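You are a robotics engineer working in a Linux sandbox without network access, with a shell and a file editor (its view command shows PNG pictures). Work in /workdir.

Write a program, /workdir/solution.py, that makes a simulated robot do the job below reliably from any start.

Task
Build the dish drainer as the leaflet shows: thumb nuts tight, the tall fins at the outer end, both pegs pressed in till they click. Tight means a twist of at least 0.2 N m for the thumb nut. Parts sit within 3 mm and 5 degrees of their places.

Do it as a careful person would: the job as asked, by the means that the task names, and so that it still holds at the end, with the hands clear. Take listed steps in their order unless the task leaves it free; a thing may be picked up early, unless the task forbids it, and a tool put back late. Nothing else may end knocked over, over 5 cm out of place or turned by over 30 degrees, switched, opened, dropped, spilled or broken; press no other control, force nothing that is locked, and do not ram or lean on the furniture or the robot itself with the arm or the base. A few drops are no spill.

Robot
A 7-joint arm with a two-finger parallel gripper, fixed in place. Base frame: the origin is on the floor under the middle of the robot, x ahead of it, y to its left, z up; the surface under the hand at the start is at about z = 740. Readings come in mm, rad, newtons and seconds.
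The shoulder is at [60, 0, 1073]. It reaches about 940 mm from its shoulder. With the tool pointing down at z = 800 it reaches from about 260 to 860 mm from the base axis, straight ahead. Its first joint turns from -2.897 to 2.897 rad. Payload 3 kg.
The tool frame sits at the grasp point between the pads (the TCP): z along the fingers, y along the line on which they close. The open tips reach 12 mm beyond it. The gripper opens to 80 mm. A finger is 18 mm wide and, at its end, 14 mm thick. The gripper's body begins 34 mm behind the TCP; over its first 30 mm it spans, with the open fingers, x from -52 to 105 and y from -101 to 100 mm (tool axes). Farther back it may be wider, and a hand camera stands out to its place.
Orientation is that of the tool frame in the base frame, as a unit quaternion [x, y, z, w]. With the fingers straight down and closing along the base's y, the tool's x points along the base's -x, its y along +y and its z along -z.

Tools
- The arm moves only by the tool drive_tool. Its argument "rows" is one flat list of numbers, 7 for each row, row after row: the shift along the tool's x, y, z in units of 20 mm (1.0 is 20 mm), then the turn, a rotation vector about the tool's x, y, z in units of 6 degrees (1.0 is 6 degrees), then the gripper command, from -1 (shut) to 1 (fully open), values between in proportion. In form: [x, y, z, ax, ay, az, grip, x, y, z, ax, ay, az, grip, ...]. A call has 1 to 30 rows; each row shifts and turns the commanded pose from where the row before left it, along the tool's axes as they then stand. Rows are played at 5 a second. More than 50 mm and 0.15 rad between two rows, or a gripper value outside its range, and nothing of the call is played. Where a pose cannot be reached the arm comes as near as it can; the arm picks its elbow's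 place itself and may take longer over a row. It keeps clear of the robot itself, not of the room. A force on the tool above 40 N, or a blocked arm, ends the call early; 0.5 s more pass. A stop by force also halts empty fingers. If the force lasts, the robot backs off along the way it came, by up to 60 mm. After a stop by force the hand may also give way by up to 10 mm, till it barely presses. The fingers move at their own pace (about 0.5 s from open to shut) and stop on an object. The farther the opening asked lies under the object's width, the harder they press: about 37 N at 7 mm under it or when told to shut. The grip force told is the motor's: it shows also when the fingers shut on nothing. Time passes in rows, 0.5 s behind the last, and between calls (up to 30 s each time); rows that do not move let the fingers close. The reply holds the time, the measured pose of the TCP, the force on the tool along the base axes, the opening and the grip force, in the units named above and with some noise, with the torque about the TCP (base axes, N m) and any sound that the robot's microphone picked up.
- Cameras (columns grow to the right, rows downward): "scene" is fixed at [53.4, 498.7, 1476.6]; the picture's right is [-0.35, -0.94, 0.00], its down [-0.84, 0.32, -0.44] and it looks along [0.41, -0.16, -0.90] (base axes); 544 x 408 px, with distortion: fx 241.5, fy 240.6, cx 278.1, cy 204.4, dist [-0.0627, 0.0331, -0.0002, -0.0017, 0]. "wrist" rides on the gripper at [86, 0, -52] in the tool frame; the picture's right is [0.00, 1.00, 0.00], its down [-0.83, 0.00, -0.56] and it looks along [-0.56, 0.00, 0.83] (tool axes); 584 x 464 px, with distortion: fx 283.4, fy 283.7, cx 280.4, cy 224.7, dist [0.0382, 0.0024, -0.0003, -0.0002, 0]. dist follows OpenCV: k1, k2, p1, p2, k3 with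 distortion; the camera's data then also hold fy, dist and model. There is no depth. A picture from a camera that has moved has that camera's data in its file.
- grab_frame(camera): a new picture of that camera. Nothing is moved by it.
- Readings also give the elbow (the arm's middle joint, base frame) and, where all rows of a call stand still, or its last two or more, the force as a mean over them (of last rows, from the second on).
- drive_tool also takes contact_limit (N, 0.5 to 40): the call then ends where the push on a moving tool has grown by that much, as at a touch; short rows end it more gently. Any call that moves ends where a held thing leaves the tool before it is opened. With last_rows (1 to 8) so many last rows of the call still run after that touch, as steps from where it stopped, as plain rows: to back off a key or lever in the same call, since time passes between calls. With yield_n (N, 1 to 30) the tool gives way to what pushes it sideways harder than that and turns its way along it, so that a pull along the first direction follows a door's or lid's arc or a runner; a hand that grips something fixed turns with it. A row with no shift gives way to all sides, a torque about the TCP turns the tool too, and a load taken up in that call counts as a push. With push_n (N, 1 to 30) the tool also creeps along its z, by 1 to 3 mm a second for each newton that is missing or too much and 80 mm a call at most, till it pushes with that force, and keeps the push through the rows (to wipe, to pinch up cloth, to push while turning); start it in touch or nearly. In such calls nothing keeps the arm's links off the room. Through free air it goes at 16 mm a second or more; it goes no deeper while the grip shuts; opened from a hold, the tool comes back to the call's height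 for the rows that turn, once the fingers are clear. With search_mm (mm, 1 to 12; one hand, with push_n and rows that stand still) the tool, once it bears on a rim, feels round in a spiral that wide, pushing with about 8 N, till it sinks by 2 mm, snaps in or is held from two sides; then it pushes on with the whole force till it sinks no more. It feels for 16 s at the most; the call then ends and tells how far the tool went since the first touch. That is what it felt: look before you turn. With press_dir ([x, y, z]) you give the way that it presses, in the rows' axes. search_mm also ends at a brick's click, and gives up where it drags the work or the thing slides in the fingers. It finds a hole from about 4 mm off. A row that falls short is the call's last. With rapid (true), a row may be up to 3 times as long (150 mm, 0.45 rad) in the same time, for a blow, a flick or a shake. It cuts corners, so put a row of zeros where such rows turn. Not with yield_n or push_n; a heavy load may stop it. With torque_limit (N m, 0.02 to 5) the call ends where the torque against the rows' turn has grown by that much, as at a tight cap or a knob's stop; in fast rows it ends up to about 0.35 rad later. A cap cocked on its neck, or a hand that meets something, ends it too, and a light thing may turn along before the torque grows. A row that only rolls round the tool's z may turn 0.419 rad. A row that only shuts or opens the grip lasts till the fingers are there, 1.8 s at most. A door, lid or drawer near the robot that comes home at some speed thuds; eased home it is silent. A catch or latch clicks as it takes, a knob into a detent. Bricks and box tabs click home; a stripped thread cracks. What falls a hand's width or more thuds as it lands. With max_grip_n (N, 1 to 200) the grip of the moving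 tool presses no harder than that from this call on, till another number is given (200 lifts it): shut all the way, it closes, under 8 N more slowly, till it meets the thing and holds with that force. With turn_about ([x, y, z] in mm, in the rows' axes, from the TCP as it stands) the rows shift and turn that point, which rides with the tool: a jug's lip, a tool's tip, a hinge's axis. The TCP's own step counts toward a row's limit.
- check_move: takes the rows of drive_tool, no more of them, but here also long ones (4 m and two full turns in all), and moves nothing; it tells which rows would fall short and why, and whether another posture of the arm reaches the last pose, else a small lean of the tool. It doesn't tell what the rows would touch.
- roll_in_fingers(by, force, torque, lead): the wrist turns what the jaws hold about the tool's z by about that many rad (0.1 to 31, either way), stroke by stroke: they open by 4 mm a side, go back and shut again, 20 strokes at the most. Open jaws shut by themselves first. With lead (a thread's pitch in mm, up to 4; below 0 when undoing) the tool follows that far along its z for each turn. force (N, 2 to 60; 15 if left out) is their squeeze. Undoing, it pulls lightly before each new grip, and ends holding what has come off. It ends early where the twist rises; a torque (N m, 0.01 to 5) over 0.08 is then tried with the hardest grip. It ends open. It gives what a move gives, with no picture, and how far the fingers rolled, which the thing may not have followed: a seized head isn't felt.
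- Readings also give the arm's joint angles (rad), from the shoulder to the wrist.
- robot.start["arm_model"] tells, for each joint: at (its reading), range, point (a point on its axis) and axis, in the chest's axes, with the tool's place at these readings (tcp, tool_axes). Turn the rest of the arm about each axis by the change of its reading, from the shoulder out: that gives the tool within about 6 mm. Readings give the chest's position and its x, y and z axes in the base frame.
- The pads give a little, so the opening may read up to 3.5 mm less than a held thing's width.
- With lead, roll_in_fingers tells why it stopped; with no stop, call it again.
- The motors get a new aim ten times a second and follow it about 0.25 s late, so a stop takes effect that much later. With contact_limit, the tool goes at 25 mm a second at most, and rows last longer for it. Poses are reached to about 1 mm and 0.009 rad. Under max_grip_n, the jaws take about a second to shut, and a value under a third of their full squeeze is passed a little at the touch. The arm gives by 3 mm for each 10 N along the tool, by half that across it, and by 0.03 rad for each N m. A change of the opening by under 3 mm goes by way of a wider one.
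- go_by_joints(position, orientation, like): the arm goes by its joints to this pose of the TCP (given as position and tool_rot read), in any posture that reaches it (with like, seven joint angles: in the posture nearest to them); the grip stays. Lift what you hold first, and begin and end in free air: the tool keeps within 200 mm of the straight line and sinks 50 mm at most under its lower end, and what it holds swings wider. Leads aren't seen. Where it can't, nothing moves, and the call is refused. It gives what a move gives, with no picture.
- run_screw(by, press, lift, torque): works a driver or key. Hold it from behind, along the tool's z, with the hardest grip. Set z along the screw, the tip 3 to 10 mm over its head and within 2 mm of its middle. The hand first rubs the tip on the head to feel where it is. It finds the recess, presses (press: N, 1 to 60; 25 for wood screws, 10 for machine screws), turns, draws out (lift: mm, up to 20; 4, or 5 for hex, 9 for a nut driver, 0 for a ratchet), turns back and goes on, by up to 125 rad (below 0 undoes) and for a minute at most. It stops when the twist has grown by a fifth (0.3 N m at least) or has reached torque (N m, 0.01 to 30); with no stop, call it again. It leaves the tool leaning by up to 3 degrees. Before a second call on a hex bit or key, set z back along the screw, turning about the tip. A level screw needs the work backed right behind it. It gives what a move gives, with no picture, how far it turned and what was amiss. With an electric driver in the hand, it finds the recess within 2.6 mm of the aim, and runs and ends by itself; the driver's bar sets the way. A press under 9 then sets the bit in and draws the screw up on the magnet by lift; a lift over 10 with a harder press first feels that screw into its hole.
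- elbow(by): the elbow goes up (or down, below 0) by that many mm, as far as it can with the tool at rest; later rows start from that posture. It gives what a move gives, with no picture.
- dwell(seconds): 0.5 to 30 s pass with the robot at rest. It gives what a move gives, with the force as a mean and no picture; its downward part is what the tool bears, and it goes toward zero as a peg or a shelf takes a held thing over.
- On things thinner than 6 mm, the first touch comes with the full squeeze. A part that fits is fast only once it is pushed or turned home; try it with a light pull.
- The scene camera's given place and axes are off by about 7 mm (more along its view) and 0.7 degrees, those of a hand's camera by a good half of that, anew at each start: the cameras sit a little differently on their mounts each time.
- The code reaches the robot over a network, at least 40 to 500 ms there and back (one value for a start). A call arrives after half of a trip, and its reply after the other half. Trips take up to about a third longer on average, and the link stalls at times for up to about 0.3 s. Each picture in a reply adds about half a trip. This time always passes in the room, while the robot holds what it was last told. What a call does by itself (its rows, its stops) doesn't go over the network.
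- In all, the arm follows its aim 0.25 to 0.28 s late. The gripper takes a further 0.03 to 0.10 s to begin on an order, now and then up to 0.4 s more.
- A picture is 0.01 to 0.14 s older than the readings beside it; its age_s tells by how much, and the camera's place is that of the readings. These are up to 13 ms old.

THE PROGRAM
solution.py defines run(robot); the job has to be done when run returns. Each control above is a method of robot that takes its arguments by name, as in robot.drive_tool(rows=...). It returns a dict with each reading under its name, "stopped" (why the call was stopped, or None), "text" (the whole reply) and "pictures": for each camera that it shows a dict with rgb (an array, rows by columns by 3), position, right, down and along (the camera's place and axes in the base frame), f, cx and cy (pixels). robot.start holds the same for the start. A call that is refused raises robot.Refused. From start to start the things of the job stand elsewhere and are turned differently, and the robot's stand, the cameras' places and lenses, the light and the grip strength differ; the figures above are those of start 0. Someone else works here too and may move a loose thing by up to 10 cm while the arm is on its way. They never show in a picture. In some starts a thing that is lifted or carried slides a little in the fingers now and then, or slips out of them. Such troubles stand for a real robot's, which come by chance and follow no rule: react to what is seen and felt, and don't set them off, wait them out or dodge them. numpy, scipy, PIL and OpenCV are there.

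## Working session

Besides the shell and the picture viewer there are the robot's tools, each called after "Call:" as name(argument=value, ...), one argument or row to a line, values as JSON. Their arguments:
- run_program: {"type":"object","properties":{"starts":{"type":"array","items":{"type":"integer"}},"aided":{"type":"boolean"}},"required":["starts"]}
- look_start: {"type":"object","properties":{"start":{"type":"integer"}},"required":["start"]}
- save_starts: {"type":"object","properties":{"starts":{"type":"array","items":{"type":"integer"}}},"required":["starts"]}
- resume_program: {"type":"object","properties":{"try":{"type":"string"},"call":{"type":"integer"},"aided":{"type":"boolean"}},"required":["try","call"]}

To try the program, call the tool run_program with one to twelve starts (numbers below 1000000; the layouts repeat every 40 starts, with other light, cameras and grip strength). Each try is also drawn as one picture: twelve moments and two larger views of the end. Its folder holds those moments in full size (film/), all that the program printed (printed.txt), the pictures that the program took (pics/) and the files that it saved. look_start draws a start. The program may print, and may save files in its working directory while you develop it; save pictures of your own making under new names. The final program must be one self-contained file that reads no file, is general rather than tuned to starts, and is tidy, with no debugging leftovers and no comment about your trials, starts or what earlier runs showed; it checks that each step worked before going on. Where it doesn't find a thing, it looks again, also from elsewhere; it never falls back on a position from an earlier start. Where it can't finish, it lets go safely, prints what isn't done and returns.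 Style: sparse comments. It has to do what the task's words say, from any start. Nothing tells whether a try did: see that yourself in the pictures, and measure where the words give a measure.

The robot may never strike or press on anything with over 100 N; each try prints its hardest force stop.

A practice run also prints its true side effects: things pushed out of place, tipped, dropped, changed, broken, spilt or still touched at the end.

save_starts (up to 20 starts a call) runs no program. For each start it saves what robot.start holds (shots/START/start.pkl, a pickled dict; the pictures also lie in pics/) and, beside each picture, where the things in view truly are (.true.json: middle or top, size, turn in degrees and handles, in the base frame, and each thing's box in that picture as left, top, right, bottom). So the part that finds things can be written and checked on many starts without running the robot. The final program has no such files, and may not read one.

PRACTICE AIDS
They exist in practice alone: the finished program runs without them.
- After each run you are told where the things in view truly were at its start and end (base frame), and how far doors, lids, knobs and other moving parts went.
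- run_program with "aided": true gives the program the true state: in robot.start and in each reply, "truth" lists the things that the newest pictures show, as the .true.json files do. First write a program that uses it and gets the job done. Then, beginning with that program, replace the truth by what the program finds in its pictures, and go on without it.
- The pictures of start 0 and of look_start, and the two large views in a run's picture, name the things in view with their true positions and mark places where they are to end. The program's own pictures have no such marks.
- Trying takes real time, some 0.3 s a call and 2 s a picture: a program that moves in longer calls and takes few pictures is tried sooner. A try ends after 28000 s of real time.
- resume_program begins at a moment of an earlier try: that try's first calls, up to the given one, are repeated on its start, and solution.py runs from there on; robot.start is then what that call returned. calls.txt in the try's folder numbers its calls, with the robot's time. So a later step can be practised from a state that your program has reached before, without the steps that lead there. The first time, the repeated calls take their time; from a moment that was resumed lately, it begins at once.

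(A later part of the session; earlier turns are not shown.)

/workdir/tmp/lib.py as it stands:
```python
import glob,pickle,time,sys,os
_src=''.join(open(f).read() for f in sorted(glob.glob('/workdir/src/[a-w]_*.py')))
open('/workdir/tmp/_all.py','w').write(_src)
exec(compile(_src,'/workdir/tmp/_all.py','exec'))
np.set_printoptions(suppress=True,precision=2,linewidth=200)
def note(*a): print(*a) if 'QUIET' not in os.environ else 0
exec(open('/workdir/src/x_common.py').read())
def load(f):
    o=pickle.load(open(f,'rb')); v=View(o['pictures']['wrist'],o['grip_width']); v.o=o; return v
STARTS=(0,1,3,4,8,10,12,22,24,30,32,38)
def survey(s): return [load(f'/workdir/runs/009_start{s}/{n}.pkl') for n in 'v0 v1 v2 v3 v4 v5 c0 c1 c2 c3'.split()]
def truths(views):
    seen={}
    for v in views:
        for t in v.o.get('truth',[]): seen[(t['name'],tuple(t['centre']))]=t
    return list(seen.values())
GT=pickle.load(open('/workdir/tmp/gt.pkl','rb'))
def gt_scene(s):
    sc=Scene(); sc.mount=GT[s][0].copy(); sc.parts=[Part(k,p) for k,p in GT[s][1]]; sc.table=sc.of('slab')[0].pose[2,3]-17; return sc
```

```bash
cd /workdir && wc -l src/*.py && cat src/h_job.py
```

```text
   108 src/a_head.py
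   268 src/b_shapes.py
    92 src/c_view.py
   222 src/d_scene.py
   230 src/e_find.py
   151 src/e_later.py
   145 src/f_arm.py
   347 src/g_plan.py
   654 src/h_job.py
    16 src/x_common.py
    32 src/y_dev.py
  2265 total


STEPS = ([('rail', frame(RAIL_MIDDLE, y)) for y in RAIL_SIDES]
         + [('nut', frame(x, y, RAIL_HEIGHT)) for x, y in STUDS]
         + [('tall fin', frame(RAIL_MIDDLE + x, 0, 1.5)) for x in NOTCHES[:3]]
         + [('short fin', frame(RAIL_MIDDLE + x, 0, 1.5)) for x in NOTCHES[3:]]
         + [('holder', frame(*FRAME)), ('divider', frame(*FRAME, 3.3))]
         + [('peg', frame(x, y, -12)) for x, y in SOCKETS])
THREAD_PITCH = 1.0
SNUG, FIRM, TIGHT = 0.1, 0.36, 0.24
TAPS = np.array([frame(yaw=137.5 * i)[:3, 0] * 0.6 * np.sqrt(i) for i in range(1, 13)])
ROCKING = np.array([(0, 0), (-1.5, 0), (1.5, 0), (0, 3), (0, -3), (-1, 2), (1, -2), (0, 0)])


class Scout:
    """Travelling and looking: keeps the scene up to date."""

    def __init__(self, robot):
        self.arm, self.scene = Arm(robot), Scene()
        self.slab = self.held = self.grip = self.in_hand = None
        self.last_seen, self.counts, self.slab_lost = {}, collections.Counter(), False

    def travel(self, goal):
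        arm, load = self.arm, self.held and (self.in_hand, self.held.shape)
        arm.raise_elbow()
        for _ in range(3):
            poses = Room(self.scene, self.held).route(arm.aim, goal, max(arm.opening, arm.width), load)
            if poses:
                break
            note('  WARN no route', to_polar(arm.aim).round(), to_polar(goal).round())  #dbg
            self.back_off()
        else:
            raise Setback('there is no free way')
        arrived = arm.go(*poses, step=49, turn=8.5, still=1)
        self.check_hold()
        if not arrived or norm((arm.pose - goal)[:3, 3]) > 12:
            note('  travel', arm.stopped, (arm.pose - goal)[:3, 3])  #dbg
            self.back_off()
            raise Setback('the arm was stopped on its way')

    def back_off(self):
        arm = self.arm
        arm.aim = arm.pose
        if arm.aim[2, 3] < self.scene.table + 300:
            arm.rise(30, step=15, contact_limit=15)

    def check_hold(self):
        arm = self.arm
        if self.held and (arm.width < 0.3 * self.grip.width or 'left the tool' in (arm.stopped or '')):
            part, self.held = self.held, None
            note('  LOST', arm.pose[:3, 3], arm.stopped, arm.heard)  #dbg
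            part.pose = arm.pose @ self.in_hand
            self.forget(part)
            arm.aim = arm.pose
            arm.rise(max(20, self.scene.table + HEADROOM + 12 - arm.pose[2, 3]), step=20)
            raise Setback(f'the {part.kind} slipped out of the fingers')

    def forget(self, part):
        self.scene.parts.remove(part)
        self.last_seen[part.kind] = np.r_[part.middle[:2], self.scene.table + 20]

    def look(self):
        view = self.arm.look()
        if self.held:
            self.held.pose = view.carried[self.held] = view.tool @ self.in_hand
        return view

    def look_from(self, poses, count=9):
        views, room = [], Room(self.scene, self.held)
        if not self.held:
            self.arm.opening = 80
        for pose in poses:
            if len(views) < count and min(room.gaps(pose, 80)) > 20:
                with contextlib.suppress(Setback):
                    self.travel(pose)
                    views.append(self.look())
        return views

    def look_over(self, point, distance=310):
        ways = ((-55, 30), (0, 12), (55, 30), (0, 48), (25, 52), (-25, 52), (110, 30))
        return self.look_from([looking_at(point, heading(point - SHOULDER) + turn, slant, distance + further)
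                               for further in (0, 70) for turn, slant in ways], 3)

    def survey(self):
        scene, views, start = self.scene, [], to_polar(self.arm.aim)
        self.arm.go(from_polar(*start[:3], np.clip(start[3], -80, 150)))
        bearings = sorted(range(-45, 100, 28), reverse=bool(start[0] > 25))
        for radius, lean in ((440, 10), (520, -5), (380, 0)):
            views += self.look_from([from_polar(b, radius, 1090, 0, 0, lean) for b in bearings])
            if views:
                scene.balance(views)
                self.slab = spot_slab(scene, views)
            if self.slab:
                break
            bearings.reverse()
        else:
            raise Failed('the slab was not found')
        scene.parts = [self.slab]
        leaflet = spot_leaflet(scene, views, self.slab)
        scene.parts.append(leaflet)
        top = self.slab.pose[:3, 3]
        for ways in (((-70, 29, 280), (0, 6, 270), (0, 52, 270), (70, 29, 280)),
                     ((100, 25, 320), (35, 45, 300), (-35, 15, 300), (-100, 25, 320))):
            views += self.look_from([looking_at(top, heading(top - SHOULDER) + turn, *way)
                                     for turn, *way in ways])
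            if calibrate(scene, self.slab, views) > 0.75:
                break
        else:
            raise Failed('the slab could not be measured')
        scene.settle(leaflet, views)
        note('mount', untwist(inv(CAMERA_MOUNT) @ scene.mount), 'table', scene.table, len(views))  #dbg
        take_stock(scene, views, top, 620)
        self.find_all()
        scene.border = cv2.convexHull(np.float32(np.vstack([part.skin[:, :2] for part in scene.parts])))

    def forget_what_is_gone(self, views, suspects=None):
        """Drops the loose things that are no longer in their places; tells if there were any."""
        scene = self.scene
        gone = [part for part in suspects or scene.parts if part.kind in ENGAGE and part.seat is None
                and part is not self.held and is_gone(scene, part, views)]
        for tray in scene.of('rack') + scene.of('stand'):
            load = scene.load_of(tray)
            if set(load) & set(gone):
                gone = list(dict.fromkeys(gone + load + [tray]))
        for part in gone:
            note('  GONE', part.kind, part.middle)  #dbg
            self.forget(part)
        return bool(gone)

    def find_fallen(self, kind, views, place, enough):
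        """Searches the pictures for a part that may lie anyhow, and makes sure from close by."""
        scene = self.scene
        guess, likeness = spot_fallen(scene, views, kind, place, 190)
        if likeness < LIKE:
            return False
        scene.parts.append(guess)
        close = self.look_over(guess.middle, 190 + 0.3 * norm(guess.shape.high - guess.shape.low))
        scene.parts.remove(guess)
        part, likeness = spot_fallen(scene, close or views, kind, guess.middle, 40)
        if likeness > enough:
            part.stray = True
            scene.parts.append(part)
        return likeness > enough

    def find(self, kind):
        """Looks from ever more places for a missing thing, first where it was last seen."""
        scene, middle = self.scene, to_polar(self.slab.pose)[0]
        places = [from_polar(middle + turn, radius, scene.table, 0)[:3, 3] for radius, turn in
                  ((700, 25), (700, 0), (720, -25), (680, -45), (400, -40), (350, 0), (400, 40), (650, 50))]
        last = self.last_seen.get(kind)
        if last is not None:
            places = [last] + sorted(places, key=lambda place: norm(place - last))
        for enough, place in itertools.product((0.7, 0.55), places):
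            self.counts['searches'] += 1
            views = self.look_over(place, (280, 310, 340)[self.counts['searches'] % 3])
            count = len(scene.of(kind))
            if not views:
                continue
            fallen = last is not None and kind in ENGAGE
            if fallen:
                self.measure(self.slab, *scene.best_views(self.slab, views, 1))
            found = fallen and self.find_fallen(kind, views, place, enough)
            changed = self.forget_what_is_gone(views)
            if changed or not fallen:
                take_stock(scene, views, place, 280)
            if found or changed or len(scene.of(kind)) > count:
                return
        raise Failed(f'a {kind} was not found')

    def find_all(self):
        """Finds what is missing; the rack is looked at anew if the fins in it do not add up."""
        scene = self.scene
        for _ in range(25):
            missing = list(filter(scene.lacks, STOCK))
            if not missing:
                return
            surplus = any(len(scene.of(kind)) > STOCK[kind] for kind in FIN_HEIGHTS)
            if missing[0] in FIN_HEIGHTS and (surplus or missing[0] not in self.last_seen):
                rack, = scene.of('rack')
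                note('  WARN recount')  #dbg
                for part in scene.load_of(rack) + [rack]:
                    self.forget(part)
            else:
                self.find(missing[0])
        raise Failed('the parts could not be told apart')

    def measure(self, base, view):
        """Corrects the pose of the slab or another base; False if it had to be looked for elsewhere."""
        scene, before, play = self.scene, base.pose, 1 if base is self.slab else 5
        scene.fit(base, [view], before, play * np.array([0.4, 0.4, 0.02, 0.01, 0.01, 0.15]))
        share, count = scene.support(base, [view])
        note('  ' + base.kind, untwist(inv(before) @ base.pose).round(1)[[0, 1, 5]], '%.2f %d' % (share, count))  #dbg
        self.follow_slab()
        if count <= 30 or share > (0.6 if base is self.slab else 0.25):
            return True
        if base is not self.slab:
            self.forget(base)
            raise Setback(f'the {base.kind} has been moved')
        self.relocate_slab()
        return False

    def follow_slab(self):
        for part in self.scene.parts:
            if part.seat is not None:
                part.pose = self.slab.pose @ part.seat

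    def relocate_slab(self):
        scene, slab = self.scene, self.slab
        views = self.look_over(slab.middle + 30 * UP, 380)
        others, scene.parts = scene.parts, []
        rough = spot_slab(scene, views)
        scene.parts = others
        trials = [(0.54, slab.pose)]
        for pose in [slab.pose] + ([rough.pose] if rough else []):
            for span, turn in ((12, 4), (2, 1)):
                slab.pose = pose
                self.follow_slab()
                likeness, pose = scene.settle(slab, views, span, turn), slab.pose
            trials.append((likeness, pose))
        likeness, slab.pose = max(trials, key=lambda trial: trial[0])
        self.follow_slab()
        note('  WARN slab relocated', slab.middle, '%.2f' % likeness)  #dbg
        self.slab_lost = likeness < 0.55
        if self.slab_lost:
            raise (Setback if self.held else Failed)('the slab was lost')


class Hand(Scout):
    """Picking parts up and setting them down."""

    def aim_at(self, part, grip):
        """Measures the part afresh, and returns the pose of the tool for the grip."""
        view = self.look()
        before = part.pose  #dbg
        if self.forget_what_is_gone([view], [part] if self.counts['alarms'] > 1 else None):
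            self.counts['alarms'] += 1
            self.arm.go(standoff(self.scene, part.pose @ grip.approach), step=15)
            raise Setback('something has been moved')
        self.scene.refine(part, [view])
        note('  seen %.2f' % self.scene.likeness(part, [view]), untwist(inv(before) @ part.pose).round(1))  #dbg
        return part.pose @ grip.approach

    def pick(self, part, grip):
        arm, tool = self.arm, part.pose @ grip.approach
        note('pick', part.kind, part.middle, 'w', grip.width, 'at', grip.pose[:3, 3].round(), 'tool', to_polar(tool)[3:].round(), 'cost %.0f' % grip.cost)  #dbg
        arm.opening = max(grip.opening, 56)
        try:
            self.travel(standoff(self.scene, tool))
        except Setback:
            grip.cost += 6
            raise
        tool = self.aim_at(part, grip)
        arm.opening = grip.opening
        if arm.go(tool @ frame(z=-36), step=5, still=1, contact_limit=8):
            tool = self.aim_at(part, grip)
            arm.go(tool @ frame(z=-32), tool, step=4, contact_limit=6)
        arrived = norm((arm.pose - tool)[:3, 3]) < 3
        if arrived:
            arm.jaws(0)
        note('  width', arm.width, arm.force, untwist(inv(tool) @ arm.pose).round(1), arm.stopped)  #dbg
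        # A part that leans on something may stand askew in the fingers until it is lifted.
        most = grip.opening - 2 if part.stray else grip.width + 1.9
        if arrived and max(1, grip.width - 2.9) < arm.width < most:
            offset = untwist(inv(arm.pose) @ tool) * (1, 0, 1, 0, 1, 0)
            self.held, self.grip, self.in_hand = part, grip, twist(offset) @ inv(grip.pose)
            wary = {'contact_limit': 4 if part.kind in ROUND else 10} if part.stray else {}
            free = arm.rise(28, step=7, **wary)
            self.check_hold()
            free = free and arm.force[2] > -3.5 and arm.rise(30, step=15)
            self.check_hold()
            note('  lifted', free, arm.width, arm.force) if part.stray else 0  #dbg
            if free and abs(arm.width - grip.width + 0.5) < 2.4:
                return
            arm.go(tool, step=4, contact_limit=8)
        self.let_go(grip.opening)
        self.forget(part)
        self.counts['misses'] += 1
        grip.cost += 3
        raise Setback(f'the {part.kind} could not be picked up')

    def press_along(self, tool, shifts, force=5):
        """Presses the shut fingers on what is under them at this pose, and slides them on."""
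        arm = self.arm
        arm.opening = 56
        self.travel(standoff(self.scene, tool))
        arm.jaws(0, 10)
        arm.go(tool @ frame(z=-20), step=12)
        arm.go(tool @ frame(z=8), step=2, contact_limit=3)
        note('  touch', (arm.pose - tool)[:3, 3], arm.force)  #dbg
        arm.go(*[shifted(arm.aim, shift) for shift in shifts], step=min(4.2, 1 + norm(shifts[0]) / 8), push_n=force)
        note('  dragged', (arm.pose - tool)[:3, 3], arm.force, arm.stopped)  #dbg
        arm.rise(70, step=10)

    def drag(self, part):
        """Draws a part that cannot be gripped into the open."""
        self.counts['misses'] = 0
        tool, shift = plan_drag(self.scene, part)
        note('drag', part.kind, part.middle.round(), 'at', tool[:3, 3].round(), 'by', shift.round())  #dbg
        self.press_along(tool, [shift])
        part.pose = shifted(part.pose, shift)
        self.forget(part)

    def nudge(self, part):
        """Presses a peg home, or draws a fin that has stuck upright and rocks it down."""
        shifts = np.zeros((8, 3))
        if part.kind in FIN_HEIGHTS:
            upright = (19 - FIN_HEIGHTS[part.kind]) * part.pose[:3, 2] * (1, 1, 0)
            shifts = upright + ROCKING @ self.slab.pose[:3, :2].T
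        tool = press_spot(Room(self.scene, part), part, shifts[0])
        note('  WARN nudge', part.kind, shifts[0], tool is not None)  #dbg
        if tool is None:
            raise Setback(f'there is no room to press on the {part.kind}')
< truncated lines 325-333 >
...], arm.aim[:3, 3] + 30 * UP)
            arm.go(pivot @ frame(pitch=0.75 * stop.lean) @ inv(pivot) @ arm.aim, turn=1.5, contact_limit=8)
        arm.go(arm.aim @ frame(z=-24), step=6)
        arm.go(arm.aim @ frame(z=-40), step=20, still=2)

    def tool_for(self, stop, height=0.0):
        return shifted(stop.place(stop.pose) @ inv(self.in_hand), height * UP)

    def height_over(self, stop):
        return self.arm.pose[2, 3] - self.tool_for(stop)[2, 3]

    def is_down(self, stop):
        self.check_hold()
        note('  down', (self.arm.pose - self.tool_for(stop))[:3, 3].round(1), self.arm.force, (self.arm.stopped or '')[8:40])  #dbg
        slack = 15.0 if stop.base is None else 2.0 if self.held.kind == 'nut' else 3.5
        return self.height_over(stop) < slack

    def lower(self, stop):
        self.arm.rise(-self.height_over(stop) - 2.5, step=2 if stop.engage > 8 else 1.2, contact_limit=5)
        return self.is_down(stop)

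    def is_on_rim(self, stop):
        return self.height_over(stop) > stop.engage - 4

    def tap_around(self, stop, offsets):
        """Tries places around the aim; dragging a long part over the rim would turn it in the fingers."""
        error = self.height_over(stop) - stop.engage
        if self.held.kind == 'peg' and abs(error) > 1.8:
            # The picture fixes the tip but for its distance, which the touch now tells.
            ray = self.arm.pose[:3, :3] @ (self.in_hand - self.scene.mount)[:3, 3]
            self.in_hand = shifted(self.in_hand, -error / ray[2] * ray @ self.arm.pose[:3, :3])
            note('  WARN tip', error)  #dbg
        for offset in offsets:
            if self.held.kind == 'rail' and not self.is_on_rim(stop):
                break
            self.arm.rise(4, step=4)
            self.arm.go(shifted(self.tool_for(stop, self.height_over(stop)), offset))
            if self.lower(stop):
                return True
        return False

    def push_down(self, stop, rows, **options):
        down = [float(value) for value in -self.arm.aim[2, :3]]
        self.arm.play([np.zeros(6)] * rows, press_dir=down, **options)
        note('  search' if 'search_mm' in options else '  push')  #dbg
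        return self.is_down(stop)

    def work_in(self, stop, scale):
        kind = self.held.kind
        taps = scale * TAPS * (0.6 if kind in ('rail', 'nut') else 1)
        if kind in ('nut', 'peg', 'divider'):
            return self.tap_around(stop, taps)
        if kind in FIN_HEIGHTS:
            across = stop.base.pose[:3, 1 if self.is_on_rim(stop) else 0]
            taps = np.outer((0, -0.7, 0.7, -1.2), scale * across)
        if self.tap_around(stop, taps[:6]):
            return True
        for _ in range(2):
            if kind == 'rail' and not self.is_on_rim(stop) and self.push_down(stop, 20, push_n=10, yield_n=2):
                return True
            if self.push_down(stop, 5, push_n=8, search_mm=3):
                return True
            if self.is_on_rim(stop):
                break
        return False

    def slide_in(self, stop):
        """Lowers the held part at a stop, feeling for the opening if it catches."""
        for scale in (1.0, 1.4, 1.8):
            self.travel(self.tool_for(stop, stop.engage + 28))
            view = self.look()
            self.scene.fit_held(self.held, view)
            self.in_hand = inv(view.tool) @ self.held.pose
            if stop.base and not self.measure(stop.base, view):
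                continue
            for height in (14, 8, 4):
                self.arm.go(self.tool_for(stop, stop.engage + height), step=6, turn=2)
                self.check_hold()
            if self.lower(stop) or self.lower(stop) or stop.engage and self.work_in(stop, scale):
                return
            self.arm.rise(stop.engage + 20 - self.height_over(stop), step=5)
            self.check_hold()
        raise Setback(f'the {self.held.kind} did not go in')

    def press(self):
        arm = self.arm
        arm.heard = ''
        for _ in range(16):
            arm.rise(-1.3, step=0.7)
            note('  press', arm.force[2], arm.heard)  #dbg
            if 'snap' in arm.heard or 'click' in arm.heard:
                return
            self.check_hold()
            if arm.force[2] > 26:
                break
        arm.rise(30, step=3)
        raise Setback('the peg did not click')

    def set_down(self, stop):
        part = self.held
        note('  to', stop.base and stop.base.kind, stop.place(stop.pose)[:3, 3].round(), 'up', stop.pose[2, :3].round(1), 'tool', to_polar(self.tool_for(stop))[3:].round())  #dbg
        self.slide_in(stop)
        if stop.final and part.kind == 'peg':
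            self.press()
        unsure = stop.base is None and (stop.rest is not stop.pose or self.height_over(stop) > 3.5)
        self.let_go(release(part.kind, self.grip, stop), stop)
        part.pose, part.stray = stop.place(stop.rest), True
        if unsure:
            self.forget(part)

    def put_aside(self):
        """Sets the held part down anywhere, best where it stands upright."""
        part = self.held
        stops = relay_stops(Room(self.scene, part), part.kind)
        for stop in stops:
            stop.cost += 10 * (1 - stop.rest[2, 2])
        _, stop = Planner(self.scene, part, stops).best_stop(inv(self.in_hand), self.grip, 0)
        if stop is None:
            raise Failed(f'there is no room to put the {part.kind} down')
        self.set_down(stop)

    def bring(self, parts, stops):
        """Takes one of the parts to one of the stops or a relay further; returns the part if it is there."""
        planners = [Planner(self.scene, part, stops) for part in parts]
        for relays in range(4):
            options = [(*planner.best_grip(part.pose, relays), part, planner)
                       for part, planner in zip(parts, planners)]
            _, grip, pose, part, planner = min(options, key=lambda option: option[0])
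            if grip:
                part.pose = pose
                stop = planner.best_stop(grip.pose, grip, relays)[1]
                note('plan', relays) if relays else 0  #dbg
                self.pick(part, grip)
                self.set_down(stop)
                return None if relays else part
        raise NoWay(f'no way was found to pick up the {parts[0].kind}')


class Job(Hand):
    """The steps of the leaflet."""

    def open_steps(self):
        return [(kind, seat) for kind, seat in STEPS if not any(part.seat is seat for part in self.scene.parts)]

    def move_holder(self, fin):
        """Brings the holder to where a fin that lies flat can be stood up on its rim."""
        scene, stops = self.scene, []
        holder, = scene.of('holder')
        home = holder.pose
        for stop in relay_stops(Room(scene, holder), 'holder'):
            if stop.pose[2, 2] > 0.99:
                holder.pose = stop.pose
                planner = Planner(scene, fin, rim_stops(holder, fin.kind))
                stop.cost = min(grip.cost + planner.best_stop(grip.pose, grip, 0)[0]
                                for grip in planner.grips if grip.width > 60)
                stops.append(stop)
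        holder.pose = home
        note('move holder', sorted(round(min(s.cost, 99)) for s in stops)[:5])  #dbg
        self.counts['holder moves'] += bool(self.bring([holder], stops))

    def stroke(self, start, span, limit, sink=0.0):
        """Turns the nut by one stroke and goes back; tells if the twist reached the limit."""
        arm, light = self.arm, limit == SNUG
        arm.jaws(0, 9)
        if not light:
            arm.jaws(0)
        if abs(arm.width - 24.8) > 2.5:
            raise Setback('the nut is not on its stud')
        free = arm.roll(span if light else min(span, 60), 20 if light else 3, sink, torque_limit=limit)
        reached = not free and 'torque grew' in arm.stopped
        note('  stroke', limit, '%.0f' % (to_polar(start)[3] - to_polar(arm.pose)[3]), arm.width, arm.force, arm.torque[2], (arm.stopped or '')[8:50])  #dbg
        arm.jaws(34)
        arm.roll(to_polar(arm.aim)[3] - to_polar(start)[3], 23.9)
        arm.go(start)
        return reached

    def screw(self, nut):
        """Runs a nut down its stud, twists it firmly, and tests that it is tight."""
        arm = self.arm
        stud = to_polar(nut.pose @ frame(z=16) @ HAND_DOWN)[:3]
        low, high = Room(self.scene, nut).sweep(from_polar(*stud, 0))
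        start, span = from_polar(*stud, high), high - low
        arm.opening = 36
        self.travel(shifted(start, 45 * UP))
        for height in (25, 12):
            arm.go(shifted(start, height * UP), step=10)
        try:
            arm.go(start, step=3, contact_limit=6)
            note('  sweep', low, high, (arm.pose - start)[:3, 3], arm.stopped)  #dbg
            if arm.pose[2, 3] > start[2, 3] + 3:
                raise Setback('something is in the way of a nut')
            for turned in np.arange(0, 3200, span):
                if self.stroke(start, span, SNUG, THREAD_PITCH * span / 360 + (turned < 300)):
                    self.stroke(start, span, FIRM)
                    self.stroke(start, span, FIRM)
                    if self.stroke(start, span, TIGHT):
                        return
            raise Setback('a nut did not get tight')
        finally:
            self.let_go(36)

    def judge(self, part, views):
        """The misfit of a part in its seat, infinite if it is not seen, and whether it has stuck."""
        scene, seat, fin = self.scene, self.slab.pose @ part.seat, part.kind in FIN_HEIGHTS
        likeness = scene.fit_seated(part, views, seat)
        offset = untwist(inv(seat) @ part.pose)
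        note('  sits', part.kind, offset.round(1), '%.2f' % likeness)  #dbg
        if likeness < (0.55 if fin else 0.35) or part.kind == 'holder' and scene.is_reversed(part, views):
            return np.inf, False
        return misfit(part, seat), fin and (offset[2] > 1.8 or abs(offset[4]) > 2.8)

    def check(self, part, views):
        """Makes sure that a part is in its seat, if in doubt from close by; else its step is open again."""
        error, stuck = self.judge(part, views) if views else (np.inf, False)
        for again in range(4):
            if not stuck and (again or error < 0.9):
                break
            if again:
                with contextlib.suppress(Setback):
                    self.nudge(part)
            views = self.look_over(part.middle, 230)
            self.scene.settle(self.slab, views, 1, 0.3)
            self.follow_slab()
            error, stuck = self.judge(part, views)
        self.follow_slab()
        if error > 0.9:
            note('  WARN not seated', part.kind)  #dbg
            if stuck:
                self.counts['second tries'] = 2
            self.forget(part)

    def finish(self, part, seat):
        """Fastens and checks a part that has been put in its seat."""
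        part.seat = seat
        self.follow_slab()
        try:
            if part.kind == 'nut':
                self.screw(part)
            view = self.look()
            self.measure(self.slab, view)
            # Seen edge-on, a fin that stands on one foot looks right.
            self.check(part, [] if part.kind in FIN_HEIGHTS else [view])
        except (Failed, Setback):
            self.forget(part)
            raise

    def lies_in(self, part, seat):
        """Whether a part is in a seat, or so nearly that it can be brought home there."""
        pose = self.slab.pose @ seat
        if part.kind in ROUND:
            return norm((part.middle - pose[:3, 3])[:2]) < 4 and abs(part.pose[2, 2]) > 0.9
        return misfit(part, pose) < (3 if part.kind in FIN_HEIGHTS else 1.2)

    def make_way(self, part):
        """Changes things so that a part for which no plan was found can be brought to its seat."""
        if self.forget_what_is_gone(self.look_over(part.middle)):
            return
        rim_may_help = part.kind in FIN_HEIGHTS and self.scene.loose('holder') and not self.counts['holder moves']
        if rim_may_help and Planner(self.scene, part, []).can_grip(part.pose):
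            self.move_holder(part)
        else:
            self.drag(part)

    def attempt(self, kind, seat):
        if self.held:
            self.put_aside()
        if self.slab_lost:
            self.relocate_slab()
        self.find_all()
        loose = self.scene.loose(kind)
        there = [part for part in loose if self.lies_in(part, seat)]
        parts = there or [part for part in loose if part.stray] or loose
        self.counts['second tries'] += bool(there)
        if there and self.counts['second tries'] % 3:
            note('  WARN there', kind)  #dbg
            if kind == 'peg':
                self.nudge(there[0])
            return self.finish(there[0], seat)
        if self.counts['misses'] > 2 and parts[0].stray and not there:
            return self.drag(parts[0])
        try:
            part = self.bring(parts, seat_stops(self.slab, kind, seat))
        except NoWay:
            return None if there else self.make_way(parts[0])
        if part:
            self.finish(part, seat)

    def install(self, kind, seat):
        for _ in range(16):
            try:
                self.attempt(kind, seat)
            except Setback as setback:
                print(f'Trying again: {setback}.')
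                note('  SETBACK', setback)  #dbg
            if any(part.seat is seat for part in self.scene.parts):
                self.counts.clear()
                return
        raise Failed(f'the {kind} could not be put in its place')

    def inspect(self):
        """Looks the drainer over once more for parts that have been pushed out of place."""
        views = [view for x in (-60, 120) for view in self.look_over(carry(self.slab.pose, (x, 0, 45)))]
        self.scene.settle(self.slab, views, 2, 1)
        self.follow_slab()
        for part in list(self.scene.parts):
            if part.seat is not None and part.kind not in ('rail', 'nut', 'peg'):
                self.check(part, self.scene.best_views(part, views, 3))

    def give_up(self):
        with contextlib.suppress(Failed, Setback):
            if self.held:
                self.put_aside()
        if self.held:
            self.arm.rise(self.scene.table - self.arm.pose[2, 3], step=4, contact_limit=4)
            self.let_go(self.grip.opening)


def run(robot):
    robot = Spy(robot)  #dbg
    grips.cache_clear()
    job = Job(robot)
    try:
        job.survey()
        for _ in range(3):
            for kind, seat in job.open_steps():
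                job.install(kind, seat)
            job.inspect()
            if not job.open_steps():
                print('The drainer is built.')
                return
    except (Failed, Setback, robot.Refused) as trouble:
        print(f'Stopped: {trouble}.')
        job.give_up()
    print('Not done:', ', '.join(kind for kind, _ in job.open_steps()))
```

```bash
cd /workdir && python3 tmp/sm.py 031 2>/dev/null | sed -n '120,200p'; ls runs/031_start139* 
```

```text
   short f 257  525 fallen short fin [478 351 800] up [0 0 10] 0.95 0.75
   short f 283  588 fallen short fin [485 357 800] up [0 0 10] 0.97 0.77
   short f 307  648 fallen short fin [491 363 800] up [0 0 10] 0.94 0.80
   short f 311  665 SETBACK the short fin could not be picked up
   short f 327  692 fallen short fin [491 363 800] up [0 0 10] 0.95 0.79
   short f 362  758 WARN TEST error [2.4 0 0 0 1.2 0 ] False
   short f 362  777 down [ 0 -0.7 17 ] [-0.8 0.7 0.8] in row 5: the force on the tool 
   short f 401  822 WARN TEST error [2.2 0 0 0 1.3 0 ] True
   short f 417  846 sits short fin [-1.1 -3.1 9.8 0 0 0 ] 0.94
   short f 417  846 WARN nudge short fin [0 0.1 0 ] True
   short f 429  878 sits short fin [-1.3 -4.1 9.5 0 0.4 0.1] 0.94
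   short f 429  878 WARN nudge short fin [ 0.3 -0.2 0 ] True
   short f 441  908 sits short fin [-0.7 -5 9.6 0.1 -0.1 0 ] 0.95
   short f 441  908 WARN nudge short fin [0 0 0] True
   short f 453  940 sits short fin [-0.8 -5.8 10.5 0.1 -0.1 0 ] 0.90
   short f 453  940 WARN not seated short fin
   short f 466  969 fallen short fin [444 393 800] up [ 0 0 10] 0.94 0.76
== 031_start139 1228 END
   rail  023  82 seen 0.52 [-1.8 5.8 0 0 0 -0.1]
   rail  029  94 in hand 0.28 0.20 0.18 0.16 0.11 [0.1 0 0.1 0 0.2 0 ]
   rail  029  132 down [3 1.9 7.9] [-0.3 1.2 8.6] 
   rail  041  154 in hand 0.10 0.23 0.03 0.06 0.25 [ 9.6 0 1.4 0 -11.8 0 ]
   rail  053  215 in hand 0.14 0.07 0.08 0.29 0.19 [ -0.1 0 -0.6 0 -11.9 0 ]
   rail  053  273 SETBACK the rail did not go in
   rail  053  273 to None [695 0 741] up [0 0 1] tool [-89 23 0]
   rail  066  285 in hand 0.15 0.29 0.05 0.20 0.14 [ 0.5 0 -0.9 0 -7.3 0 ]
   rail  077  310 seen 0.52 [-0.1 0 0.1 0 0 0 ]
   rail  083  364 down [ 2.6 -1.3 7.6] [-2.3 1.8 9.7] 
   rail  095  386 in hand 0.22 0.16 0.12 0.45 0.40 [0 0 0.5 0 15 0.1]
   rail  102  407 WARN slab relocated [581.2 384.1 765.9] 0.85
   rail  104  418 in hand 0.51 0.45 0.40 0.42 0.67 [-8.6 0 6.2 0 14.1 0 ]
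   rail  104  486 SETBACK the rail did not go in
   rail  104  486 to None [425 280 856] up [-1 0 0] tool [ 22 -22 56]
   rail  143  514 seen 0.84 [-0.1 -0.1 6.4 -2.5 0 0 ]
   tall fi 211  653 WARN TEST error [1.8 0 0 0 1 0 ] True
   tall fi 225  678 sits tall fin [-1.3 3.5 10.7 -0.2 0.4 0 ] 0.88
   tall fi 225  678 WARN nudge tall fin [-0.5 0.1 0 ] True
   tall fi 247  734 WARN TEST error [2.3 0 0 0 1.1 0 ] True
   tall fi 261  759 sits tall fin [-0.5 3.1 10.4 -0.1 0.3 0.1] 0.92
   tall fi 261  759 WARN nudge tall fin [-0.4 0.2 0 ] True
   short f 283  817 WARN TEST error [2.1 0 0 0 1.3 0 ] True
   short f 298  844 sits short fin [-1.8 3.8 10.1 0 0.7 0.1] 0.90
   short f 298  844 WARN nudge short fin [-0.4 0.3 0 ] True
   short f 310  878 sits short fin [-2.1 2.5 9.7 0 0.9 0.1] 0.90
   short f 310  878 WARN nudge short fin [-0.5 0.5 0 ] True
   short f 322  913 sits short fin [-1.7 2.9 10.1 0 0.7 0.1] 0.91
   short f 322  913 WARN nudge short fin [-0.4 0.4 0 ] True
   short f 344  971 WARN TEST error [-1.9 0 0 0 -1.3 0 ] False
   short f 359  998 sits short fin [-0.9 -3 10.3 0 -0.3 0 ] 0.89
   short f 365 1011 sits short fin [-1 -3 10.2 0 -0.2 0 ] 0.90
   short f 371 1024 sits short fin [-1.1 -3.1 10.2 0 -0.2 0 ] 0.89
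   short f 377 1037 sits short fin [-1.1 -3.1 10.1 0.1 -0.1 0 ] 0.90
   short f 377 1037 WARN not seated short fin
   short f 389 1068 fallen short fin [554 402 801] up [0 0 10] 0.91 0.70
   short f 425 1140 WARN TEST error [-1.6 0 0 0 -1 0 ] True
   short f 440 1167 sits short fin [-1.7 -1.8 10.1 0 0.4 0 ] 0.91
   short f 440 1167 WARN nudge short fin [-0.1 0.3 0 ] True
calls.txt
film
film.png
log.txt
p0003.pkl
p0005.pkl
p0007.pkl
p0009.pkl
p0011.pkl
p0013.pkl
p0015.pkl
p0017.pkl
p0019.pkl
p0021.pkl
p0023.pkl
p0029.pkl
p0041.pkl
p0053.pkl
p0066.pkl
p0075.pkl
p0077.pkl
p0083.pkl
p0095.pkl
p0098.pkl
p0100.pkl
p0102.pkl
p0104.pkl
p0134.pkl
p0143.pkl
p0145.pkl
p0151.pkl
p0159.pkl
p0161.pkl
p0163.pkl
p0169.pkl
p0177.pkl
p0179.pkl
p0181.pkl
p0187.pkl
p0195.pkl
p0197.pkl
p0199.pkl
p0201.pkl
p0203.pkl
p0205.pkl
p0211.pkl
p0219.pkl
p0221.pkl
p0223.pkl
p0225.pkl
p0233.pkl
p0235.pkl
p0237.pkl
p0239.pkl
p0241.pkl
p0247.pkl
p0255.pkl
p0257.pkl
p0259.pkl
p0261.pkl
p0269.pkl
p0271.pkl
p0273.pkl
p0275.pkl
p0277.pkl
p0283.pkl
p0292.pkl
p0294.pkl
p0296.pkl
p0298.pkl
p0306.pkl
p0308.pkl
p0310.pkl
p0318.pkl
p0320.pkl
p0322.pkl
p0330.pkl
p0332.pkl
p0334.pkl
p0336.pkl
p0338.pkl
p0344.pkl
p0353.pkl
p0355.pkl
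p0357.pkl
p0359.pkl
p0361.pkl
p0363.pkl
p0365.pkl
p0367.pkl
p0369.pkl
p0371.pkl
p0373.pkl
p0375.pkl
p0377.pkl
p0379.pkl
p0381.pkl
p0383.pkl
p0385.pkl
p0387.pkl
p0389.pkl
p0391.pkl
p0393.pkl
p0400.pkl
p0409.pkl
p0411.pkl
p0413.pkl
p0415.pkl
p0417.pkl
p0419.pkl
p0425.pkl
p0434.pkl
p0436.pkl
p0438.pkl
p0440.pkl
p0448.pkl
p0450.pkl
p0452.pkl
p0454.pkl
p0456.pkl
p0458.pkl
p0460.pkl
p0462.pkl
p0464.pkl
pics
printed.txt
solution.py
```

```bash
cd /workdir && cat src/a_head.py src/f_arm.py; sed -n 320,338p src/h_job.py
```

```text
"""Builds the dish drainer.

Every part has a small 3D model. The models are fitted to the edges in wrist pictures, and they
tell the planner where the hand has room. Lengths are in mm, angles in degrees, poses are 4x4.
"""
import collections
import contextlib
import functools
import itertools

import cv2
import numpy as np
from numpy.linalg import inv, norm
from scipy.spatial import cKDTree
from scipy.spatial.transform import Rotation

UP = np.array([0.0, 0.0, 1.0])
SHOULDER = np.array([60.0, 0.0, 1073.0])
TABLE = 740.0
SLAB_THICKNESS = 17.0
RAIL_HEIGHT = 22.0
RAIL_MIDDLE = -72.0
RAIL_SIDES = (-45.0, 45.0)
HOLES = (-104.0, 104.0)
NOTCHES = [27.0 * (i - 2.5) for i in range(6)]
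STUDS = [(RAIL_MIDDLE + x, y) for x in HOLES for y in RAIL_SIDES]
STUD_HEIGHT = 33.0
SOCKETS = [(85.0, -42.0), (160.0, -42.0)]
FRAME = (124.8, 38.2)
RACK_SLOTS = [34.0 * (i - 2.5) for i in range(6)]
STAND_SLOTS = (('divider', -56.0, 18.0), ('peg', 0.0, 6.0), ('peg', 56.0, 6.0))
FIN_HEIGHTS = {'tall fin': 95.0, 'short fin': 62.0}
STOCK = {'rack': 1, 'stand': 1, 'rail': 2, 'nut': 4, 'tall fin': 3, 'short fin': 3, 'holder': 1,
         'divider': 1, 'peg': 2}


class Failed(Exception):
    """The job cannot go on."""


class NoWay(Failed):
    """No grip leads from where a part lies to where it should go."""


class Setback(Exception):
    """A step went wrong and may be tried again."""


def frame(x=0.0, y=0.0, z=0.0, yaw=0.0, pitch=0.0, roll=0.0):
    turn = Rotation.from_euler('xyz', [roll, pitch, yaw], degrees=True)
    return rigid(turn.as_matrix(), (x, y, z))


def rigid(axes, origin):
    pose = np.eye(4)
    pose[:3, :3], pose[:3, 3] = axes, origin
    return pose


def twist(six):
    return rigid(Rotation.from_rotvec(six[3:], degrees=True).as_matrix(), six[:3])


def untwist(pose):
    return np.r_[pose[:3, 3], Rotation.from_matrix(pose[:3, :3]).as_rotvec(degrees=True)]


def carry(pose, points):
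    return np.asarray(points, float) @ pose[:3, :3].T + pose[:3, 3]


def shifted(pose, by):
    return rigid(pose[:3, :3], pose[:3, 3] + by)


def unit(vector):
    return vector / (norm(vector) + 1e-9)


def cross(a, b):
    return np.array([a[1] * b[2] - a[2] * b[1], a[2] * b[0] - a[0] * b[2], a[0] * b[1] - a[1] * b[0]])


def heading(vector):
    return np.degrees(np.arctan2(vector[1], vector[0]))


def angle(a, b):
    return np.degrees(np.arctan2(norm(cross(a, b)), a @ b))


def spaced(low, high, step):
    return np.linspace(low, high, max(1, int(np.ceil(abs(high - low) / step))) + 1)


def ring(x, y, radius, count):
    turn = np.arange(count) * 2 * np.pi / count
    return np.c_[x + radius * np.cos(turn), y + radius * np.sin(turn)]


def oblong(x0, x1, y0, y1):
    return np.array([(x0, y0), (x1, y0), (x1, y1), (x0, y1)], float)


HAND_DOWN = frame(pitch=180)
CAMERA_MOUNT = rigid(frame(pitch=-34.2, yaw=0)[:3, :3] @ frame(yaw=90)[:3, :3], (86.4, 0.0, -52.0))




# The least and the most of the arm's stretch, the wrist's bend and the last joint's turn.
ARM_LIMITS = np.array([(215.0, -30.0, -113.0), (716.0, 173.0, 200.0)])
ARM_MARGINS = np.array([(10.0, 5.0, 13.0), (5.0, 8.0, 25.0)])


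def to_polar(tool):
    """Azimuth, radius, height, turn of the wrist, and the tool's lean on two axes."""
    out = tool[:3, 3] - SHOULDER
    axes = (frame(yaw=-heading(out)) @ tool @ HAND_DOWN)[:3, :3]
    lean = np.cross(UP, axes[:, 2])
    lean *= angle(UP, axes[:, 2]) / max(norm(lean), 1e-9)
    turn = heading(Rotation.from_rotvec(-lean, degrees=True).apply(axes[:, 0]))
    return np.array([heading(out), norm(out[:2]), tool[2, 3], (turn + 135) % 360 - 135, *lean[:2]])


def from_polar(azimuth, radius, height, turn, side=0.0, inward=0.0):
    return (frame(*SHOULDER[:2], yaw=azimuth) @ twist([radius, 0, height, side, inward, 0])
            @ frame(yaw=turn) @ HAND_DOWN)


def posture(tool, margin=1.0):
    """The elbow, the two wrist joints and the last joint's turn for this pose; None if out of reach."""
    fingers = tool[:3, 2]
    hub = tool[:3, 3] - 207 * fingers - SHOULDER
    left = unit(cross(UP, hub))
    out = unit(cross(fingers, left))
    for _ in range(3):
        wrist = hub - 88 * out
        span, left = np.clip(norm(wrist), 200, 718), unit(cross(UP, wrist))
        along = (326.6 ** 2 - 392.8 ** 2 + span ** 2) / (2 * span)
        elbow = unit(wrist) * along + cross(unit(wrist), left) * np.sqrt(326.6 ** 2 - along ** 2)
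        forearm = unit(wrist - elbow + 0.215 * cross(left, wrist - elbow))
        hinge = cross(forearm, fingers)
        hinge = hinge * (1 if hinge @ left > -0.25 * norm(hinge) else -1) + 0.1 * left
        out = unit(cross(fingers, hinge))
    bend = np.degrees(np.arctan2(forearm @ out, forearm @ fingers))
    turn = np.degrees(np.arctan2(-tool[:3, 0] @ cross(out, fingers), -tool[:3, 0] @ out))
    state = np.array([norm(wrist), bend, (turn + 135) % 360 - 135])
    if (state < ARM_LIMITS[0] + margin * ARM_MARGINS[0]).any() or (state > ARM_LIMITS[1] - margin * ARM_MARGINS[1]).any():
        return None
    return SHOULDER + elbow, SHOULDER + wrist, SHOULDER + hub, state[2]


def unwound(tool):
    """The polar form of a pose, with the turn counted the way the last joint goes."""
    polar, joints = to_polar(tool), posture(tool, -1.0)
    if joints:
        polar[3] += 360 * round((joints[3] - polar[3]) / 360)
    return polar


class Arm:
    """Moves the tool through poses given in the frame in which the pictures are measured."""

    def __init__(self, robot):
        self.robot, self.heard = robot, ''
        self.read(robot.start)
        self.see(robot.start)
        self.aim, self.doubt, self.opening = self.pose, 1.0, self.width

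    def read(self, reply):
        self.reading = rigid(Rotation.from_quat(reply['tool_rot']).as_matrix(), reply['position'])
        self.force, self.torque = np.array(reply['force']), np.array(reply['torque'])
        self.width, self.stopped, self.elbow = reply['grip_width'], reply.get('stopped'), reply['elbow']
        self.heard += str(reply.get('heard') or '')

    def see(self, reply):
        view = View(reply['pictures']['wrist'], self.width)
        self.bias = view.tool[:3, 3] - self.reading[:3, 3]
        return view

    def look(self):
        return self.see(self.robot.grab_frame(camera='wrist'))

    @property
    def pose(self):
        return shifted(self.reading, self.bias)

    def play(self, rows, **options):
        grip = float(np.clip(self.opening / 40 - 1, -1, 1))
        for first in range(0, len(rows), 30):
            flat = [float(value) for row in rows[first:first + 30] for value in (*row, grip)]
            self.read(self.robot.drive_tool(rows=flat, **options))
            if self.stopped and "row's line" in self.stopped:
                self.aim = shifted(self.aim, UP * (self.pose[2, 3] - self.aim[2, 3]))
                return False
            if self.stopped or 'push_n' in options:
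                self.aim, self.doubt = self.pose, 12.0
                return not self.stopped
        # Each stop scatters a little, so the commanded pose is estimated from several of them.
        steps = 20 * norm(np.array(rows)[:, :3], axis=1)
        self.doubt += (0.003 * steps.sum()) ** 2 + 0.02
        if steps.any() and norm(self.force) < 2.5:
            gain = self.doubt / (self.doubt + 0.36 + (0.035 * steps.max()) ** 2)
            error = np.clip(untwist(inv(self.aim) @ self.pose), -4 - self.doubt, 4 + self.doubt)
            self.aim = self.aim @ twist(error * np.repeat([gain, 0.15], 3))
            self.doubt *= 1 - gain
        return True

    def go(self, *poses, step=45.0, turn=8.0, still=0, **options):
        """Goes through the poses in straight lines; False if the move was stopped."""
        rows = []
        for pose in poses:
            way = untwist(inv(self.aim) @ pose)
            count = int(max(1, np.ceil(norm(way[:3]) / step), np.ceil(norm(way[3:]) / turn)))
            for i in range(count):
                shift = Rotation.from_rotvec(-way[3:] * i / count, degrees=True).apply(way[:3])
                rows.append(np.r_[shift / 20, way[3:] / 6] / count)
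            self.aim = pose
        return self.play(rows + [np.zeros(6)] * still, **options)

    def rise(self, by, **options):
        return self.go(shifted(self.aim, by * UP), **options)

    def roll(self, by, step, sink=0.0, **options):
        count = int(np.ceil(abs(by) / step)) or 1
        self.aim = self.aim @ frame(z=sink, yaw=by)
        row = np.array([0, 0, sink / 20, 0, 0, by / 6]) / count
        return self.play([row] * count, **options)

    def raise_elbow(self):
        """The elbow drifts sideways in time, which costs reach; this brings it back on top."""
        joints = posture(self.pose, -3.0)
        sag = joints[0][2] - self.elbow[2] if joints else 0.0
        if sag > 25:
            before = self.pose  #dbg
            with contextlib.suppress(self.robot.Refused):
                self.read(self.robot.elbow(by=float(sag)))
            note('  elbow %.0f -> %.0f' % (sag, joints[0][2] - self.elbow[2]), untwist(inv(before) @ self.pose).round(1), self.stopped)  #dbg
            self.doubt += 1

    def jaws(self, opening, squeeze=200):
        self.opening = opening
        self.play([np.zeros(6)], max_grip_n=squeeze)


def looking_at(point, bearing, slant, distance):
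    """The pose of the tool from which the camera sees the point, clear of the fingers."""
    tool = frame(yaw=bearing, pitch=34 - slant) @ HAND_DOWN
    camera = tool @ CAMERA_MOUNT
    return shifted(tool, point - distance * (camera[:3, 2] - 0.15 * camera[:3, 1]) - camera[:3, 3])


            # A fin that went in leaning can stick so; the finger tips brush it upright.
            pivot = rigid(stop.base.pose[:3, :3], arm.aim[:3, 3] + 30 * UP)
            arm.go(pivot @ frame(pitch=0.75 * stop.lean) @ inv(pivot) @ arm.aim, turn=1.5, contact_limit=8)
        arm.go(arm.aim @ frame(z=-24), step=6)
        arm.go(arm.aim @ frame(z=-40), step=20, still=2)

    def tool_for(self, stop, height=0.0):
        return shifted(stop.place(stop.pose) @ inv(self.in_hand), height * UP)

    def height_over(self, stop):
        return self.arm.pose[2, 3] - self.tool_for(stop)[2, 3]

    def is_down(self, stop):
        self.check_hold()
        note('  down', (self.arm.pose - self.tool_for(stop))[:3, 3].round(1), self.arm.force, (self.arm.stopped or '')[8:40])  #dbg
        slack = 15.0 if stop.base is None else 2.0 if self.held.kind == 'nut' else 3.5
        return self.height_over(stop) < slack

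    def lower(self, stop):
```

```bash
cd /workdir && sed -n 1,130p runs/031_start139/log.txt | cut -c1-200; cat tmp/ov.py
```

```text
   6   [p0003]
   9   [p0005]
  12   [p0007]
  16   [p0009]
  19   [p0011]
  22   [p0013]
  34   [p0015]
  38   [p0017]
  42   [p0019]
  42 mount [-1.7  2.2  1.7  0.4  0.3  0.2] table 740.85 9
  42   rack [343.1 631.1 752.8] ['s', 't', 't', 's', 's', 't']
  42   found stand [797.7  99.9 758.9] 0.61
  42   slot divider [756.8 137.4 809.8] [-0. -0. 10.] 0.91
  42   slot peg [798.7  99.9 809. ] [-0.  0. 10.] 0.78
  42   slot peg [839.4  61.9 809. ] [-0.  0. 10.] 0.97
  42   slot divider [838.2  62.8 809.9] [ 0. -0. 10.] 0.00
  42   slot peg [798.6  99.9 809. ] [ 0. -0. 10.] 0.62
  42   slot peg [747.2 130.2 809. ] [ 0. -0. 10.] 0.16
  42   found holder [932.3 168.  781.9] 0.61
  42   found rail [371.7 327.6 751.8] 0.91
  42   found rail [561.3 171.8 751.8] 0.89
  42   found nut [304.1 478.1 748.7] 0.95
  42   found nut [511.  107.3 748.6] 0.90
  42   found nut [159.1 571.9 748.7] 0.91
  42   found nut [742.  -89.3 748.7] 0.89
  42 pick rail [371.7 327.6 751.8] w 20 at [ 0.  0. 15.] tool [91. -0.  0.] cost 0
  76   [p0021]
  76   seen 0.99 [ 0.1  0.1  0.  -0.  -0.  -0. ]
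  82   [p0023]
  82   seen 0.52 [-1.8  5.8 -0.  -0.   0.  -0.1]
  87   width 19.8 [ 0.1 -1.1 -0.6] [ 1.1  0.2 -0.  -0.1 -0.1 -0.2] None
  91   to slab [497. 394. 758.] up [0. 0. 1.] tool [99.  0.  0.]
  94   [p0029]
  94   in hand 0.28 0.20 0.18 0.16 0.11 [0.1 0.  0.1 0.  0.2 0. ]
  94   slab [0.  0.2 0.1] 0.95 81
 103   down [-0.3  0.2  8.1] [ 0.1 -0.8  0. ] in row 17: the force on the tool
 105   down [0.9 0.8 8.2] [ 0.6 -0.1 -0.1] in row 3: the force on the tool 
 110   push
 110   down [1.2 0.4 8.1] [-0.5  0.4 10.8] 
 127   search
 127   down [2.4 2.5 7.9] [-2.3  0.9  7.8] 
 132   push
 132   down [3.  1.9 7.9] [-0.3  1.2  8.6] 
 149   search
 149   down [5.1 0.5 7.6] [0.8 0.4 4.6] 
 154   [p0041]
 154   in hand 0.10 0.23 0.03 0.06 0.25 [  9.6  -0.    1.4   0.  -11.8  -0. ]
 154   slab [-0.  -0.1  0. ] 0.98 83
 164   down [-0.1  0.   8.5] [-0.3 -0.9  1.3] in row 18: the force on the tool
 166   down [-0.   0.   8.5] [-0.3  0.5  0.1] in row 3: the force on the tool 
 171   push
 171   down [0.2 0.  8.4] [ 0.6 -0.4 10.1] 
 188   search
 188   down [ 2.  -2.   8.1] [2.8 2.5 6.3] 
 193   push
 193   down [ 2.3 -2.1  8. ] [-0.2  0.   9.1] 
 210   search
 210   down [ 3.6 -4.5  7.7] [0.8 2.3 7.5] 
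 215   [p0053]
 215   in hand 0.14 0.07 0.08 0.29 0.19 [ -0.1  -0.   -0.6   0.  -11.9  -0. ]
 215   slab [0.1 0.1 0. ] 0.96 80
 224   down [-0.4 -0.5 13.8] [0.4 0.1 1.1] in row 14: the force on the tool
 226   down [-0.2  0.1 14.7] [-0.2 -0.1 -0.4] in row 2: the force on the tool 
 230   push
 230   down [-0.1  0.8  8.1] [ 0.8 -0.8  7.3] 
 248   search
 248   down [1.8 1.5 7.8] [-2.2 -0.3  7.1] 
 253   push
 253   down [2.1 1.5 7.8] [-1.1 -0.4 10.1] 
 270   search
 270   down [4.6 2.3 7.5] [2.4 0.6 5.6] 
 273   SETBACK the rail did not go in
 273   to None [695.   0. 741.] up [0. 0. 1.] tool [-89.  23.   0.]
 285   [p0066]
 285   in hand 0.15 0.29 0.05 0.20 0.14 [ 0.5 -0.  -0.9 -0.  -7.3  0. ]
 293   down [-0.3 -0.3  0.9] [-0.2 -0.7  0.7] in row 6: the force on the tool 
 298 pick rail [695.    0.  751.9] w 20 at [ 0.  0. 15.] tool [90.  0. -0.] cost 0
 305   [p0075]
 305   seen 0.57 [-0.9 -0.3  0.  -0.  -0.  -0.8]
 310   [p0077]
 310   seen 0.52 [-0.1  0.   0.1 -0.   0.   0. ]
 316   width 19.3 [-0.1  1.1  0.7] [-0.6  0.4 -1.6 -0.3 -0.2  0.2] None
 320   lifted True 19.3 [ 0.1  0.6 -1.3]
 320   to slab [497. 394. 758.] up [0. 0. 1.] tool [99.  0.  0.]
 325   [p0083]
 325   in hand 0.73 0.69 0.64 0.65 0.57 [ 0.4  0.1 -0.4  0.   0.2 -0.2]
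 325   slab [-0.   0.1 -0.1] 0.98 83
 335   down [ 0.1 -0.3  7.8] [ 0.4 -0.5  1.8] in row 18: the force on the tool
 336   down [-0.   1.1  7.8] [-0.7  0.   1.7] in row 3: the force on the tool 
 342   push
 342   down [0.3 1.1 7.8] [-2.1 -0.4  9.7] 
 359   search
 359   down [ 2.4 -1.2  7.7] [-0.6  1.7  5.5] 
 364   push
 364   down [ 2.6 -1.3  7.6] [-2.3  1.8  9.7] 
 381   search
 381   down [ 4.9 -3.3  7.5] [0.7 2.2 6. ] 
 386   [p0095]
 386   in hand 0.22 0.16 0.12 0.45 0.40 [-0.   0.   0.5  0.  15.   0.1]
 386   slab [-0.  -0.2 -0. ] 0.60 82
 397   [p0098]
 403   [p0100]
 407   [p0102]
 407   WARN slab relocated [581.2 384.1 765.9] 0.85
 418   [p0104]
 418   in hand 0.51 0.45 0.40 0.42 0.67 [-8.6  0.   6.2 -0.  14.1  0. ]
 418   slab [-0.1  0.3 -0.1] 0.98 49
 426   down [ 0.3  0.7 38.2] [-0.3  0.7  3.1] in row 3: the force on the tool 
 428   down [ 0.5  0.6 38.5] [0.  0.6 0.7] in row 3: the force on the tool 
 432   down [-0.2  0.9 39.4] [ 0.   0.4 -0.1] in row 3: the force on the tool 
 436   down [ 1.  -0.8 39.2] [ 1.3 -0.4  1.8] in row 5: the force on the tool 
 441   down [ 2.3  1.4 38.6] [-0.9  0.2  0.8] in row 5: the force on the tool 
 445   down [-2.   0.4 39.2] [0.  0.5 0. ] in row 4: the force on the tool 
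 450   down [ 1.  -0.9 38.7] [0.1 0.  1.4] in row 5: the force on the tool 
 454   down [ 0.1  2.5 39.4] [-0.2 -0.2  1.9] in row 4: the force on the tool 
 460   search
 460   down [-0.3  1.3 24.4] [ 1.  -0.2  0.5] in row 5: it sank and bears agai
 465   push
 465   down [0.  1.2 7.8] [-0.1  1.5  4.7] 
 482   search
 482   down [-1.2  1.9  7.1] [-4.7 -0.4  5.9] 
 486   SETBACK the rail did not go in
 486   to None [425. 280. 856.] up [-1.  0.  0.] tool [ 22. -22.  56.]
 498   [p0134]
 498   in hand 0.89 0.84 0.79 0.50 0.74 [ 0.4  0.   0.7 -0.   0.4  0. ]
 505   down [ 1.   0.4 -2.8] [-1.  -0.2 -1.3] 
 511 pick rail [430.4 289.4 856.4] w 20 at [54.  0. 17.] tool [ 22. -29.  72.] cost 4
 514   [p0143]
 514   seen 0.84 [-0.1 -0.1  6.4 -2.5 -0.  -0. ]
 517   [p0145]
exec(open('/workdir/tmp/lib.py').read())
# ov.py out cols scale files...
def scene_of(v):
    sc=Scene(); sc.mount=v.o['mount']
    for k,p,s in v.o['parts']:
        if k!="x": q=Part(k,p); q.seat=s; sc.parts.append(q)
    sc.table=sc.of('slab')[0].pose[2,3]-17 if sc.of('slab') else 740
    return sc
if __name__=='__main__':
    out,cols,k=sys.argv[1],int(sys.argv[2]),float(sys.argv[3]); ims=[]
    for f in sys.argv[4:]:
        v=load(f); im=cv2.resize(overlay(scene_of(v),v,[] if 'RAW' in os.environ else None),None,fx=k/2,fy=k/2,interpolation=cv2.INTER_AREA)
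        cv2.putText(im,f.split('/')[-1][:-4],(3,16),0,0.55,(0,0,255),2); ims.append(im)
    while len(ims)%cols: ims.append(np.zeros_like(ims[0]))
    cv2.imwrite(out,np.vstack([np.hstack(ims[i:i+cols]) for i in range(0,len(ims),cols)]))
```

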